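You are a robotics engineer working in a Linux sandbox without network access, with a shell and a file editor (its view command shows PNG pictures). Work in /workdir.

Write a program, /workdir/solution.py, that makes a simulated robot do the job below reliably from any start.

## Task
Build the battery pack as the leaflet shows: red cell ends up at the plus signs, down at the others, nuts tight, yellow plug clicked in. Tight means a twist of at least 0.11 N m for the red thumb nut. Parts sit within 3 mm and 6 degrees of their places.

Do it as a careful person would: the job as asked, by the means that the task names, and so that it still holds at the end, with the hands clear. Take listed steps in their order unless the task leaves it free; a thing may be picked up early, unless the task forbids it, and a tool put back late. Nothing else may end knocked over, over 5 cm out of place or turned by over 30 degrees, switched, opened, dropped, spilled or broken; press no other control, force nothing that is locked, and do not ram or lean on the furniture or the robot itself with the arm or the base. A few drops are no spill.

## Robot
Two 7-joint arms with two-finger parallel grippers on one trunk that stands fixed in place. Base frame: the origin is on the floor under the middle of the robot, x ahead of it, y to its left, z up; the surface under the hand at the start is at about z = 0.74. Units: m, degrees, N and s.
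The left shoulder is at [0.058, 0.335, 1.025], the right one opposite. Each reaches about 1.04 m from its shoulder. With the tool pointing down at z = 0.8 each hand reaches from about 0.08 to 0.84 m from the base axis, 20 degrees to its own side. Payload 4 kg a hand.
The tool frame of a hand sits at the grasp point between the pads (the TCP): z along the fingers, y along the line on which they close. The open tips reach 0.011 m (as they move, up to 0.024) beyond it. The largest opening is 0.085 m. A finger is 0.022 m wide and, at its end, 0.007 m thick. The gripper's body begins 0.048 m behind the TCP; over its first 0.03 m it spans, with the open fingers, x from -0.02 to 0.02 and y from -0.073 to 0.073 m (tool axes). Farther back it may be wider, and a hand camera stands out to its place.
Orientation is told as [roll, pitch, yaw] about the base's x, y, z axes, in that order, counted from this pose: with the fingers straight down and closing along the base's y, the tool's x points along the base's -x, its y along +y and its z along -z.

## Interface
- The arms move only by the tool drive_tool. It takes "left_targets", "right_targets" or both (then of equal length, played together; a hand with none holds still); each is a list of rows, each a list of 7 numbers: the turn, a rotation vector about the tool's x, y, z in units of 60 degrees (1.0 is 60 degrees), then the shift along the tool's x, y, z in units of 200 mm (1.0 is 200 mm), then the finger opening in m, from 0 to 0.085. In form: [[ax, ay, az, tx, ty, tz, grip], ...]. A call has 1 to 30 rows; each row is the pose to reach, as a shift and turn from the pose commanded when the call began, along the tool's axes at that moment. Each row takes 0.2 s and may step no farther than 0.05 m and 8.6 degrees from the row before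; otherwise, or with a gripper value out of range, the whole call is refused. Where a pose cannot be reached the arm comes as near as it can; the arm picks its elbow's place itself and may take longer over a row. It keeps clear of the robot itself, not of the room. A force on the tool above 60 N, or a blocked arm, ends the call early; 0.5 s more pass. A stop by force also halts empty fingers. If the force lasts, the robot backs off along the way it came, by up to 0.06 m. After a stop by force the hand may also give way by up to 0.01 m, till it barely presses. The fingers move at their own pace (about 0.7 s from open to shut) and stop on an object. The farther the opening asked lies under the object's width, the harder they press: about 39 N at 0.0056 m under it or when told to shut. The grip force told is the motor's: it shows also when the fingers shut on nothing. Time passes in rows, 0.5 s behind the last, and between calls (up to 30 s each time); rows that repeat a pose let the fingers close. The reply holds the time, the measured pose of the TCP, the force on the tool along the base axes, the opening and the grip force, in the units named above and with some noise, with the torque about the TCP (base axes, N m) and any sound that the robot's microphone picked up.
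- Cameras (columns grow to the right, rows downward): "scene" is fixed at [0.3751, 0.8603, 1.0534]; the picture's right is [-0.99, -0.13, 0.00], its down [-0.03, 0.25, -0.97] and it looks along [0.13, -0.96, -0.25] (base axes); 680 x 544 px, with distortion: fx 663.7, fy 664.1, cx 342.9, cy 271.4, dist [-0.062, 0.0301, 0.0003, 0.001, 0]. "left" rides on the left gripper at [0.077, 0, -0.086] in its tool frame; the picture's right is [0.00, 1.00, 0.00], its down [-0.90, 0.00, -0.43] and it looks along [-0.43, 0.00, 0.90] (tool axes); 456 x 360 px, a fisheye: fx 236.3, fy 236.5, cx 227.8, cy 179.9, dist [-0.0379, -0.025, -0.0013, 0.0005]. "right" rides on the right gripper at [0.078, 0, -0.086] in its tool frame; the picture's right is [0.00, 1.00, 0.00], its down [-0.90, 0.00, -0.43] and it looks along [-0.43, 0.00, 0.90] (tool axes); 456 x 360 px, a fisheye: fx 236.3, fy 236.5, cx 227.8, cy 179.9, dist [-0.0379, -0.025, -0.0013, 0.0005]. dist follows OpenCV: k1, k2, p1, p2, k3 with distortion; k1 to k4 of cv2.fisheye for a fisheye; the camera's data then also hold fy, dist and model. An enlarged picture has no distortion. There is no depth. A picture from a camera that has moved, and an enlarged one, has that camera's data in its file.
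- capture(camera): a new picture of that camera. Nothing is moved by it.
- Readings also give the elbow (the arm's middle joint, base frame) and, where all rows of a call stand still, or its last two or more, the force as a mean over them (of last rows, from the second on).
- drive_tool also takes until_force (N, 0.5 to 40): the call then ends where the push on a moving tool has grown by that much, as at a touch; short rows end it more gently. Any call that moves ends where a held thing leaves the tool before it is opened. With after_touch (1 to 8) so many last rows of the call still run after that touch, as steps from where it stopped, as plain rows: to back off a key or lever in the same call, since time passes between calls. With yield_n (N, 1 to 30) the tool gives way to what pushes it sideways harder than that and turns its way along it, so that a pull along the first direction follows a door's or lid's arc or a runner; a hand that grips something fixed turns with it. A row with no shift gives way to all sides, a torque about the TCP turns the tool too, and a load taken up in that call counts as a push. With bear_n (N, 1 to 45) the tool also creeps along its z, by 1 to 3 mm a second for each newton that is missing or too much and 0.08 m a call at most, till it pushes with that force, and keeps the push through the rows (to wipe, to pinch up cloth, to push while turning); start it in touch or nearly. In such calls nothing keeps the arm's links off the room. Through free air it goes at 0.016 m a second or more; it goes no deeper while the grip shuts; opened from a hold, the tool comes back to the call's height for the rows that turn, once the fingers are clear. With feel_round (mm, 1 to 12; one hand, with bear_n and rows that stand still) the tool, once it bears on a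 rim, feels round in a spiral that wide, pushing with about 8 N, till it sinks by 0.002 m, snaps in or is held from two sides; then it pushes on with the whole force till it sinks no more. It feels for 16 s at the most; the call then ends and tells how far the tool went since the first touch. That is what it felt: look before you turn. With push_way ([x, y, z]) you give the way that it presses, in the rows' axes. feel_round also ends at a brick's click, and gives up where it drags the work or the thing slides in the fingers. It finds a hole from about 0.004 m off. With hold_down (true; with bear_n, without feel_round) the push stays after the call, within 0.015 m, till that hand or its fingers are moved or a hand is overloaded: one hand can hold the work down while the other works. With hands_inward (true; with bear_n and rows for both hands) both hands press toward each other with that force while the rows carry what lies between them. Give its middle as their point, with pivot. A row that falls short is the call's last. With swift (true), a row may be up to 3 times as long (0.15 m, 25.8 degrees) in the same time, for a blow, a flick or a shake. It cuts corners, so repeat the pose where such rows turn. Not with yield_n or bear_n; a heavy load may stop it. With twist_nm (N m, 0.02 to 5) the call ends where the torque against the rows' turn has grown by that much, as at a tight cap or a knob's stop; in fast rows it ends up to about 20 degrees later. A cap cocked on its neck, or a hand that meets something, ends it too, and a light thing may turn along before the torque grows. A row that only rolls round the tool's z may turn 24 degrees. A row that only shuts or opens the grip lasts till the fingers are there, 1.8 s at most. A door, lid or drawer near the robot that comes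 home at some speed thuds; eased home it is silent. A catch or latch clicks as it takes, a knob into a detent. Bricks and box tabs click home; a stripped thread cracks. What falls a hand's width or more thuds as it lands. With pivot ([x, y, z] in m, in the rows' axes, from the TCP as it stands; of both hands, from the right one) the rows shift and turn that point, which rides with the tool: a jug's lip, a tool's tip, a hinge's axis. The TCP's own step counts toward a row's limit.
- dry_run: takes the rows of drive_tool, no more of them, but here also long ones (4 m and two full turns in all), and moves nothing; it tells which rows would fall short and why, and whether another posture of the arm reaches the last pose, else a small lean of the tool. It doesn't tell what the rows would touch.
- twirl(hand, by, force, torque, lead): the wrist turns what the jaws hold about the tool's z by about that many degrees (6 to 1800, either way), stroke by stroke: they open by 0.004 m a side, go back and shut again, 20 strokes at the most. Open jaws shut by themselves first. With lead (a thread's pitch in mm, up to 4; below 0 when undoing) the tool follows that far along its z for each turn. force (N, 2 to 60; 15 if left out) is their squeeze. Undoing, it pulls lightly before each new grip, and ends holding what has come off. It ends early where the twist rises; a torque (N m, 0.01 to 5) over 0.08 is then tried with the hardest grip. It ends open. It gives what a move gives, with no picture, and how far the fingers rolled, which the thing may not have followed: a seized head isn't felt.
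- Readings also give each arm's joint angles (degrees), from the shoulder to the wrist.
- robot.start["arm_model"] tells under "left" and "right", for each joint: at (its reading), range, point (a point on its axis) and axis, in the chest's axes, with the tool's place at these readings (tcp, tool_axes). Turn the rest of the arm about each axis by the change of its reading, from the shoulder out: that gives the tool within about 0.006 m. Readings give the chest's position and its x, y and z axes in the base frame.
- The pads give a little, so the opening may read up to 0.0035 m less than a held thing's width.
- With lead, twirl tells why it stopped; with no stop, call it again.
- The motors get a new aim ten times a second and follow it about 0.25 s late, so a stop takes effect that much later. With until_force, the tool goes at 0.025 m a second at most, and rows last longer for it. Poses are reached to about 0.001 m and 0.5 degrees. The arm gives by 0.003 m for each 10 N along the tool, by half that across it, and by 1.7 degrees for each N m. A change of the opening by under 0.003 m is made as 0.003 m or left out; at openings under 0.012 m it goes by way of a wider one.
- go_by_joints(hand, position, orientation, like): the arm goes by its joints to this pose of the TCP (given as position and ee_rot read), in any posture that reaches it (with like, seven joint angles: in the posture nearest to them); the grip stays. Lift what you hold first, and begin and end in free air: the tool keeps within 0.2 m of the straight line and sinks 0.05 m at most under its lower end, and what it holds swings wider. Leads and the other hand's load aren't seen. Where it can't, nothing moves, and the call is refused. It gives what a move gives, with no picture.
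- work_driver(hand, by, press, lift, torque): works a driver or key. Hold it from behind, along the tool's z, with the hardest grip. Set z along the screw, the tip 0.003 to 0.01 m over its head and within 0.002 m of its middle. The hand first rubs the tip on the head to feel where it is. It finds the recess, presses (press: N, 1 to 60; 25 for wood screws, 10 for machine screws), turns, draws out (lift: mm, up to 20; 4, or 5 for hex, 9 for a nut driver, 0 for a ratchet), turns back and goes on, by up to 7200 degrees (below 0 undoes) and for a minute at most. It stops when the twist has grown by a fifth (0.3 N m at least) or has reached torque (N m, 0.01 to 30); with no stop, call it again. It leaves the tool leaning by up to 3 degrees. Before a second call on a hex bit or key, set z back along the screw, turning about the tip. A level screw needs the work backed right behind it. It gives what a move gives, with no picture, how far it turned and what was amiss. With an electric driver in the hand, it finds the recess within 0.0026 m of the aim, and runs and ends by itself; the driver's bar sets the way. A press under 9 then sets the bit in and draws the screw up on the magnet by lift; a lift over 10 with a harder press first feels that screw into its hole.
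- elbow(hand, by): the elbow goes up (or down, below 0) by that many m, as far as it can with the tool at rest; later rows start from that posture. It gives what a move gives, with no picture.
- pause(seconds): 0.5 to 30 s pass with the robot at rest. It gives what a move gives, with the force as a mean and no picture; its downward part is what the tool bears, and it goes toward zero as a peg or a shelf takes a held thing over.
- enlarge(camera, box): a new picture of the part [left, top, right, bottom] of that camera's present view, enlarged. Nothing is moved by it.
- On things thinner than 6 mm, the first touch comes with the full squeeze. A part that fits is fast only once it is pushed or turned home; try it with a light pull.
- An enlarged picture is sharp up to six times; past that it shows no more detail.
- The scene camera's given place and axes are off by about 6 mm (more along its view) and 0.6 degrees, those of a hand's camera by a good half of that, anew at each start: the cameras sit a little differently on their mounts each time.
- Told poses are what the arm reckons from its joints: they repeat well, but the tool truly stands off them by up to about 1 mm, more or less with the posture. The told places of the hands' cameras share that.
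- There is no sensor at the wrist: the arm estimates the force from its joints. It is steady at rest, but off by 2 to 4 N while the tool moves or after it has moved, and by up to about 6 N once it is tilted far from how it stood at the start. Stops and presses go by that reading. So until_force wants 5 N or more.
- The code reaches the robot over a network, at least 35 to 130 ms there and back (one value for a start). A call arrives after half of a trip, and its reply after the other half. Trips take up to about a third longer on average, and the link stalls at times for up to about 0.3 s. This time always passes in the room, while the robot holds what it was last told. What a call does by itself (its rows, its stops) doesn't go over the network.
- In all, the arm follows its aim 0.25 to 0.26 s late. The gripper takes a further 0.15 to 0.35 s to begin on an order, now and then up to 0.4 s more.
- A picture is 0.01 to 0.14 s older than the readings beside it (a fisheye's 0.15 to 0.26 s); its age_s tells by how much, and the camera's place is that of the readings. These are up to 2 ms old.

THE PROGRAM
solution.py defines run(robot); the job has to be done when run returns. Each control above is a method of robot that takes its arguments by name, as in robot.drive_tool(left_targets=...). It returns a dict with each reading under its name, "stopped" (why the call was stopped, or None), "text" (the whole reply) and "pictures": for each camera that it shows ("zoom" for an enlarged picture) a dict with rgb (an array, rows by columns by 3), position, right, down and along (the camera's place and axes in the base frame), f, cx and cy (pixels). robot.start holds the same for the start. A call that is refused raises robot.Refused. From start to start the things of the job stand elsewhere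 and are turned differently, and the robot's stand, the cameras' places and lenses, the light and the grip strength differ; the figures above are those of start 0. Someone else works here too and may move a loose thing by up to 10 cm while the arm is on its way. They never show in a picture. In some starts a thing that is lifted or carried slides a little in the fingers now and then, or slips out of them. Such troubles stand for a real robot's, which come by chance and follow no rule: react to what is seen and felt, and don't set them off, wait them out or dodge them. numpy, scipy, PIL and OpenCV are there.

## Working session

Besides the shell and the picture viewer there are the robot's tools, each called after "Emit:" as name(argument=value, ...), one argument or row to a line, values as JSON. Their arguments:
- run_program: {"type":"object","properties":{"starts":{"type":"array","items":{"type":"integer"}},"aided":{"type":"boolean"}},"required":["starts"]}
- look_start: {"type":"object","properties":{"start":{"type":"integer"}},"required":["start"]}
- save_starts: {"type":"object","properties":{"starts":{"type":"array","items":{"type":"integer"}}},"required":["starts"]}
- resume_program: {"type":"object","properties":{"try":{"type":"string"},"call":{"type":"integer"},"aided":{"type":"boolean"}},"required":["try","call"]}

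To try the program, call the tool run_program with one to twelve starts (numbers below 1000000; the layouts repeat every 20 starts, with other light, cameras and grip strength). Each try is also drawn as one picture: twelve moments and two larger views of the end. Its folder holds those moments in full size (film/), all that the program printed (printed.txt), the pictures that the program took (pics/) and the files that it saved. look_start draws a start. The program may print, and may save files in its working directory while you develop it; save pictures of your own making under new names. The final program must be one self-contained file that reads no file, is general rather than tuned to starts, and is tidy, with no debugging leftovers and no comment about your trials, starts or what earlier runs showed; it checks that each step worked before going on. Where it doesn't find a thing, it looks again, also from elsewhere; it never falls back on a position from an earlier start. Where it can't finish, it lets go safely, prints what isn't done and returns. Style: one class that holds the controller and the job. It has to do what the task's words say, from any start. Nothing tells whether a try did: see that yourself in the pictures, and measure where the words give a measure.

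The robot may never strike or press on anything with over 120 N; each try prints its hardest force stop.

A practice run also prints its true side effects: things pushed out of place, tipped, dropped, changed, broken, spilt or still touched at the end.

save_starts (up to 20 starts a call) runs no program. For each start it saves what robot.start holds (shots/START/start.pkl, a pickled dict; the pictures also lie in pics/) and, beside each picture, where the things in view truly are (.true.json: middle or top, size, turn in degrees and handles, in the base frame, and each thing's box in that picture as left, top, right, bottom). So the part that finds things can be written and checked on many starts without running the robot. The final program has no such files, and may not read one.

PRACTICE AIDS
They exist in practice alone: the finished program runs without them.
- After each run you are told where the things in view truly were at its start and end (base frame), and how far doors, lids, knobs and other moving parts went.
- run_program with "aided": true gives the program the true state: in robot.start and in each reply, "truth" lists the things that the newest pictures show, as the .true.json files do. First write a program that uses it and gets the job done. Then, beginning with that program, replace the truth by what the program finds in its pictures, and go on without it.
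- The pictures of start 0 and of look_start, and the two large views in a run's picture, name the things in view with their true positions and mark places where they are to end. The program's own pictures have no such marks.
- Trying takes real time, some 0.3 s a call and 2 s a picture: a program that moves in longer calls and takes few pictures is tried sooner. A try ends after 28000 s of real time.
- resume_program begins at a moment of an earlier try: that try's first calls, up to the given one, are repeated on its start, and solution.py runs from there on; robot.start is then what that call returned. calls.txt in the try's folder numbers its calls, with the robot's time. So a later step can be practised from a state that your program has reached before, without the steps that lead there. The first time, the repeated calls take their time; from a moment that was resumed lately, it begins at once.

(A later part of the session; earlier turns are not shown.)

View /workdir/dev/m.png

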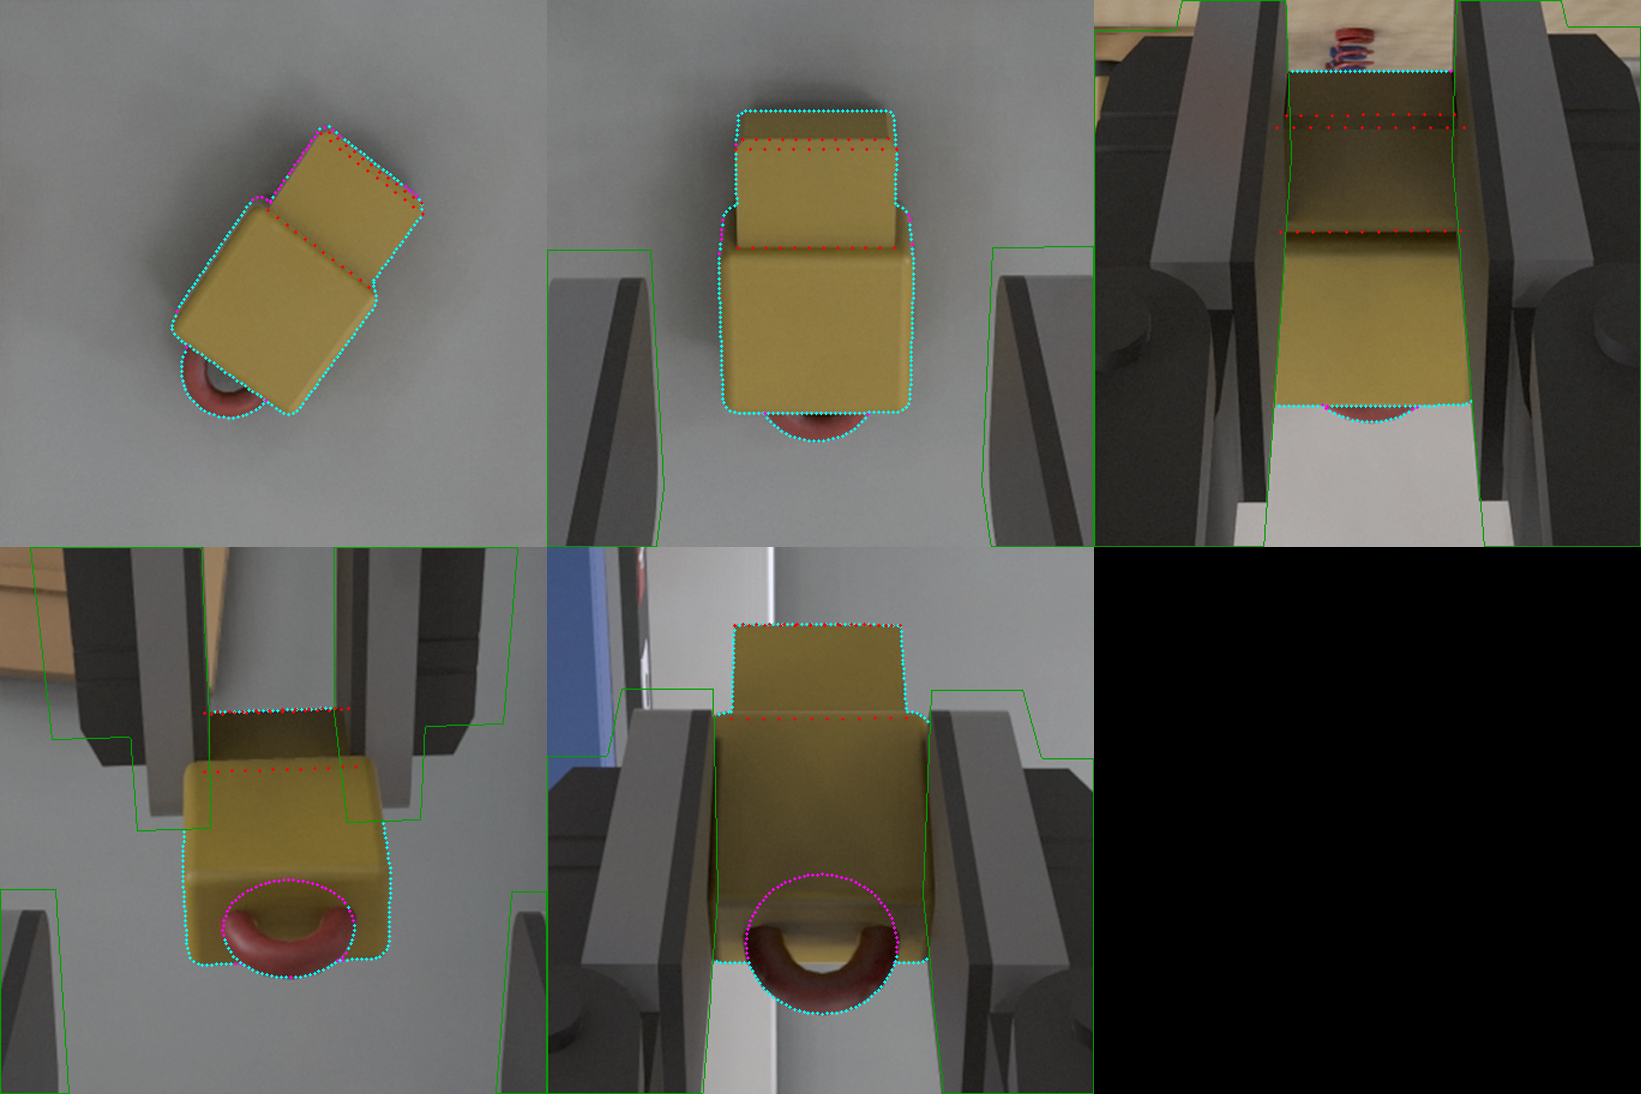

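```bash
cd /workdir && head -22 runs/010*/log.txt | cut -c1-230; python3 dev/dv.py 010 485 488 499 504 506 510
```

```text
=== STEP plug [116.00 0.00 22.00 | 0.0 -90.0 0.0] after call 469 cpu 2
470 t1210 travel<park<search<fetch<fetch_upr r 25 [ 379.5 -430.  1000. ] [-0.1, -0.1, -120.0] F [0.0, 2.9, -1.9] T [-0.53, -0.04, -0.06] o29.6 j4 108 j7 78 
471 t1213 travel<search<fetch<fetch_upright l 13 [ 597.9  290.8 1022.1] [0.0, 0.1, 90.2] F [-1.7, 0.9, -0.9] T [-0.11, -0.39, 0.02] o26.5 j4 65 j7 80 
   spot plug 472 ['[559.56 180.52 745.62 | -0.0 0.0 51.9]']
473 t1216 travel<examine<search<fetch<fetch_ l 11 [559.6 224.8 868.2] [0.0, 0.1, 90.2] F [-2.1, 1.1, 0.0] T [-0.22, -0.42, -0.03] o26.5 j4 88 j7 69 
   spot plug 474 ['[559.86 181.65 745.62 | -0.0 0.0 54.1]']
   fit <genexpr> plug [475] q 0.83 [559.49 182.21 745.51 | -0.6 0.5 53.8] d [0.23 0.63 -0.11 | -0.3 0.6 -0.3]
   fit <genexpr> plug [475] q 0.08 [562.49 181.44 742.13 | 4.4 4.3 92.0] d [0.84 0.98 -3.49 | 5.5 -0.5 -6.9]
   fit <genexpr> plug [475] q 0.00 [566.84 182.77 745.62 | -0.0 0.0 144.1] d [0.00 0.00 0.00 | 0.0 0.0 0.0]
   fit <genexpr> plug [475] q 0.12 [566.60 188.37 737.11 | 20.8 -12.7 -167.0] d [0.83 -2.04 -8.51 | 9.7 13.4 2.2]
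   fit <genexpr> plug [475] q 0.22 [565.33 189.84 741.00 | -15.2 -12.4 -133.1] d [0.16 -0.37 -4.61 | 3.3 -15.1 -8.1]
   fit <genexpr> plug [475] q 0.14 [562.86 192.00 735.77 | 8.1 -24.8 -92.0] d [-1.21 1.06 -9.85 | 19.9 -12.1 -12.4]
   fit <genexpr> plug [475] q 0.00 [558.75 188.64 745.62 | -0.0 -0.0 -35.9] d [0.00 0.00 0.00 | 0.0 0.0 0.0]
   fit <genexpr> plug [475] q 0.09 [557.23 185.92 740.03 | -1.5 9.8 17.7] d [-0.46 1.09 -5.59 | -0.7 9.9 8.7]
PICK plug [559.49 182.21 745.51 | -0.6 0.5 53.8] left cost 1.3 [-13.00 0.00 20.00 | 0.0 0.0 0.0]
476 t1220 travel<pick<fetch<fetch_upright l 13 [551.9 172.3 815.5] [0.0, -0.1, 53.7] F [-1.1, -0.3, -0.9] T [-0.05, -0.21, 0.06] o26.5 j4 89 j7 92 
   fit fit_loose plug [477] q 0.90 [559.49 181.60 745.88 | 0.4 0.0 53.8] d [-0.49 -0.37 0.37 | 0.6 -0.8 0.0]
478 t1222 settle<pick<fetch<fetch_upright l 3 [551.7 171.6 785.2] [0.1, -0.1, 53.7] F [-1.3, 0.3, 0.8] T [0.0, -0.1, 0.09] o26.5 j4 90 j7 91 
479 t1223 settle<pick<fetch<fetch_upright l 2 [552.  170.6 785.9] [0.0, -0.1, 53.7] F [-0.9, 0.9, 0.1] T [-0.11, -0.07, 0.05] o26.5 j4 90 j7 91 
   settled 0.54 mm 0.13 deg
480 t1225 pick<fetch<fetch_upright l 6 [550.6 171.7 765.8] [0.1, -0.1, 53.7] F [0.6, 0.0, 1.0] T [-0.07, -0.05, 0.04] o26.5 j4 91 j7 90 
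481 t1226 set_fingers<take_hold<pick<fetch<f l 1 [550.9 171.5 765.9] [0.0, -0.1, 53.7] F [0.2, -0.2, 0.8] T [-0.02, -0.13, 0.01] o16.0 j4 91 j7 90 
```

View /workdir/dev/m.png

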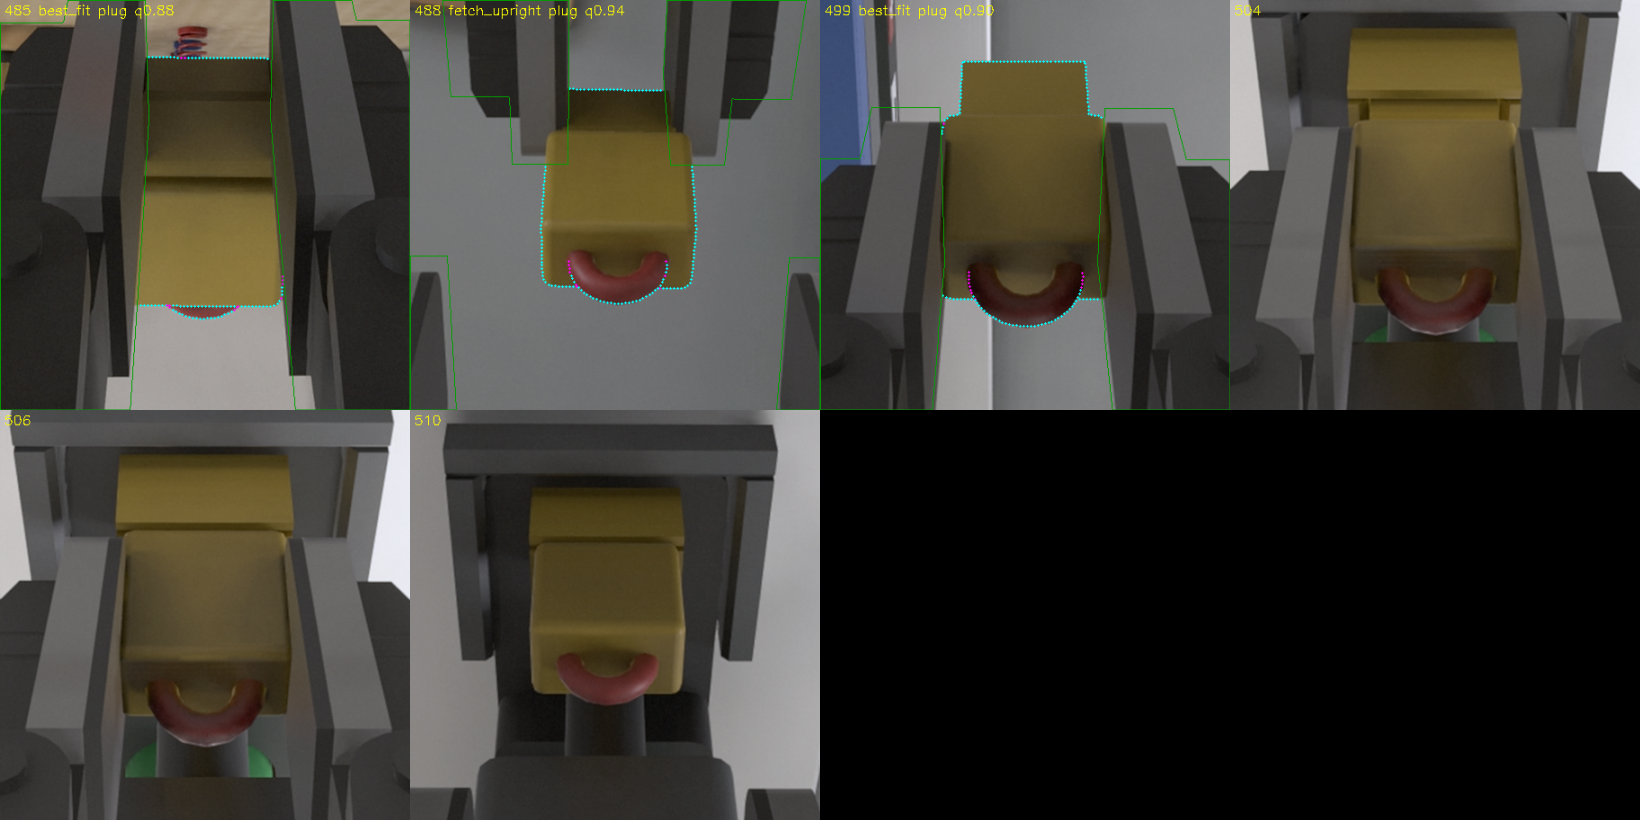

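```bash
cd /workdir && awk '/after call 255/{f=1} /after call 301/{f=0} f' runs/009*/log.txt | cut -c1-250 | head -48; python3 dev/dv.py 009 259 272 274 275 277 278 282 283
```

```text
=== STEP frame [0.00 0.00 43.00 | 0.0 0.0 0.0] after call 255 cpu 14
256 t502 travel<search<fetch r 15 [ 598.2 -314.2 1023.3] [0.1, -0.1, -90.2] F [-1.3, 2.4, -0.4] o33.3 j4 67 j7 111 
   spot frame 257 ['[454.45 -281.38 739.76 | -0.0 -0.0 -79.1]']
258 t507 travel<examine<search<fetch r 11 [ 454.7 -314.   943.6] [0.1, -0.1, -90.2] F [-0.5, 3.5, -0.3] o33.3 j4 106 j7 117 
   spot frame 259 ['[451.19 -284.10 739.76 | -0.0 -0.0 -79.1]']
   fit <genexpr> frame [260] q 0.89 [446.37 -280.37 739.92 | 0.1 -0.2 -77.7] d [-4.58 -4.03 0.16 | 0.2 -0.1 1.5]
PICK frame [446.37 -280.37 739.92 | 0.1 -0.2 -77.7] right cost 0.0 [0.00 0.00 26.96 | 0.0 0.0 0.0]
261 t512 travel<pick<fetch r 8 [ 446.3 -280.7  816.7] [-0.1, 0.0, -77.8] F [0.6, 3.0, -0.7] o46.2 j4 117 j7 135 
   fit fit_loose frame [262, 263] q 0.85 [446.27 -280.32 740.22 | -0.0 -0.1 -77.6] d [-0.07 -0.08 0.30 | -0.2 0.0 0.0]
264 t513 settle<pick<fetch r 3 [ 447.2 -279.9  787.1] [-0.1, 0.0, -77.8] F [0.3, 2.5, -2.5] o46.2 j4 118 j7 138 
265 t514 settle<pick<fetch r 2 [ 447.2 -279.9  787.1] [-0.1, 0.0, -77.3] F [-0.2, 1.7, -3.2] o46.2 j4 118 j7 138 
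266 t515 settle<pick<fetch r 2 [ 446.6 -280.   787.3] [-0.1, 0.0, -77.3] F [1.2, 1.5, -0.5] o46.2 j4 118 j7 138 
   settled 0.47 mm 0.33 deg
267 t517 pick<fetch r 6 [ 446.5 -280.7  767.1] [-0.1, 0.0, -77.4] F [-1.6, 1.2, 0.6] o46.2 j4 118 j7 142 
268 t519 set_fingers<take_hold<pick<fetch r 1 [ 446.4 -280.2  767.4] [0.3, 0.0, -77.4] F [-1.2, 2.7, 0.1] o36.0 j4 119 j7 142 
269 t520 pick<fetch r 3 [ 446.2 -280.4  792.8] [0.3, 0.0, -77.4] F [-1.3, 2.3, -2.2] o36.0 j4 118 j7 138 
270 t522 travel<locate<line_up<set_in r 18 [ 466.  -228.8  892.8] [0.1, 0.0, -80.5] F [0.3, 3.4, -0.3] o0.0 j4 107 j7 118 ['heard: thud', 'stopped in row 6 (right hand): the held thing left the tool; the commanded pose is now the measured one']
PRINT Trouble: the frame slipped out of the right hand
=== STEP frame [0.00 0.00 43.00 | 0.0 0.0 0.0] after call 270 cpu 19
271 t525 travel<search<fetch r 12 [ 600.3 -314.6 1023.9] [0.0, -0.1, -89.9] F [-0.8, 2.9, -0.7] o0.0 j4 67 j7 112 
   spot frame 272 ['[442.50 -280.31 739.76 | -0.0 -0.0 -91.1]']
273 t530 travel<examine<search<fetch r 11 [ 442.2 -313.3  944.1] [0.0, -0.1, -89.9] F [-0.5, 1.3, -2.1] o0.0 j4 108 j7 116 
   spot frame 274 ['[438.71 -289.01 739.76 | -0.0 -0.0 -95.1]']
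   fit <genexpr> frame [275] q 0.69 [435.99 -282.42 736.77 | 1.8 -5.3 -89.5] d [-6.32 -3.29 -2.99 | 4.6 -2.0 5.5]
PICK frame [435.99 -282.42 736.77 | 1.8 -5.3 -89.5] right cost 0.0 [0.00 0.00 26.96 | 0.0 0.0 0.0]
276 t536 travel<pick<fetch r 8 [ 436.  -282.4  813.4] [0.0, -0.1, -89.9] F [-0.8, 2.9, -1.2] o46.2 j4 119 j7 126 
   fit fit_loose frame [277, 278] q 0.18 [437.76 -283.17 736.61 | 1.5 -4.2 -90.5] d [0.75 1.75 -0.33 | -0.9 0.5 -0.9]
PRINT Trouble: the frame is no longer where it was
=== STEP frame [0.00 0.00 43.00 | 0.0 0.0 0.0] after call 278 cpu 24
279 t539 travel<search<fetch r 13 [ 599.3 -314.5 1023.9] [0.1, 0.2, -89.9] F [-0.3, 1.6, 0.2] o46.2 j4 67 j7 112 
   spot frame 280 ['[452.89 -332.45 739.77 | -0.0 -0.0 -91.1]']
281 t544 travel<examine<search<fetch r 11 [ 452.6 -365.7  944. ] [0.1, 0.2, -89.9] F [-1.7, 2.5, -1.0] o46.2 j4 106 j7 124 
   spot frame 282 ['[449.10 -341.14 739.77 | -0.0 -0.0 -95.1]']
   fit <genexpr> frame [283] q 0.89 [444.93 -336.66 739.94 | -0.1 -0.3 -89.9] d [-4.09 -4.55 0.17 | 0.1 -0.2 5.2]
PICK frame [444.93 -336.66 739.94 | -0.1 -0.3 -89.9] right cost 0.0 [0.00 0.00 26.96 | 0.0 0.0 0.0]
284 t549 travel<pick<fetch r 8 [ 444.8 -337.1  817.3] [0.0, 0.2, -89.9] F [-0.2, 2.4, -1.5] o46.2 j4 118 j7 133 
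   fit fit_loose frame [285, 286] q 0.89 [444.91 -336.89 740.28 | -0.1 -0.1 -89.8] d [0.23 -0.02 0.34 | -0.1 0.1 0.1]
287 t551 settle<pick<fetch r 3 [ 444.3 -336.5  787. ] [0.0, 0.2, -89.9] F [0.1, 3.4, 0.0] o46.2 j4 119 j7 138 
   settled 0.76 mm 0.21 deg
288 t552 pick<fetch r 5 [ 444.8 -336.9  766.8] [0.0, 0.2, -89.9] F [-1.6, 2.4, -2.2] o46.2 j4 119 j7 140 
289 t554 set_fingers<take_hold<pick<fetch r 1 [ 444.8 -337.1  767.1] [0.1, -0.2, -90.0] F [1.1, 3.3, -0.7] o36.0 j4 120 j7 140 
290 t555 pick<fetch r 3 [ 445.2 -336.4  793. ] [0.1, -0.2, -89.9] F [1.8, 3.9, -3.3] o36.0 j4 119 j7 136 
291 t560 travel<locate<line_up<set_in r 19 [563.5  22.4 906.1] [-0.1, -0.2, -94.9] F [0.0, 2.0, -0.6] o36.0 j4 60 j7 73 
293 t563 travel<locate<line_up<set_in r 12 [ 545.9 -160.6  905.7] [0.0, 0.1, -95.3] F [0.0, 2.9, -1.8] o36.0 j4 86 j7 96 
   fit locate feat [292, 294] q 0.84 [603.97 -22.59 739.69 | -0.0 -0.0 -94.9] d [-0.09 -0.15 0.00 | -0.0 0.0 0.2]
   fit measure_held frame [295, 296] q 0.87 [545.85 -160.11 874.13 | 0.2 0.1 -95.3] d [-0.43 -0.09 -4.61 | 0.1 0.1 0.0]
   held [-0.43 -0.09 -31.57 | 0.1 0.1 0.0]
297 t566 travel<line_up<set_in r 12 [604.5 -23.  868.7] [0.0, -0.1, -95.0] F [-0.4, 2.6, -2.8] o36.0 j4 60 j7 79 
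```

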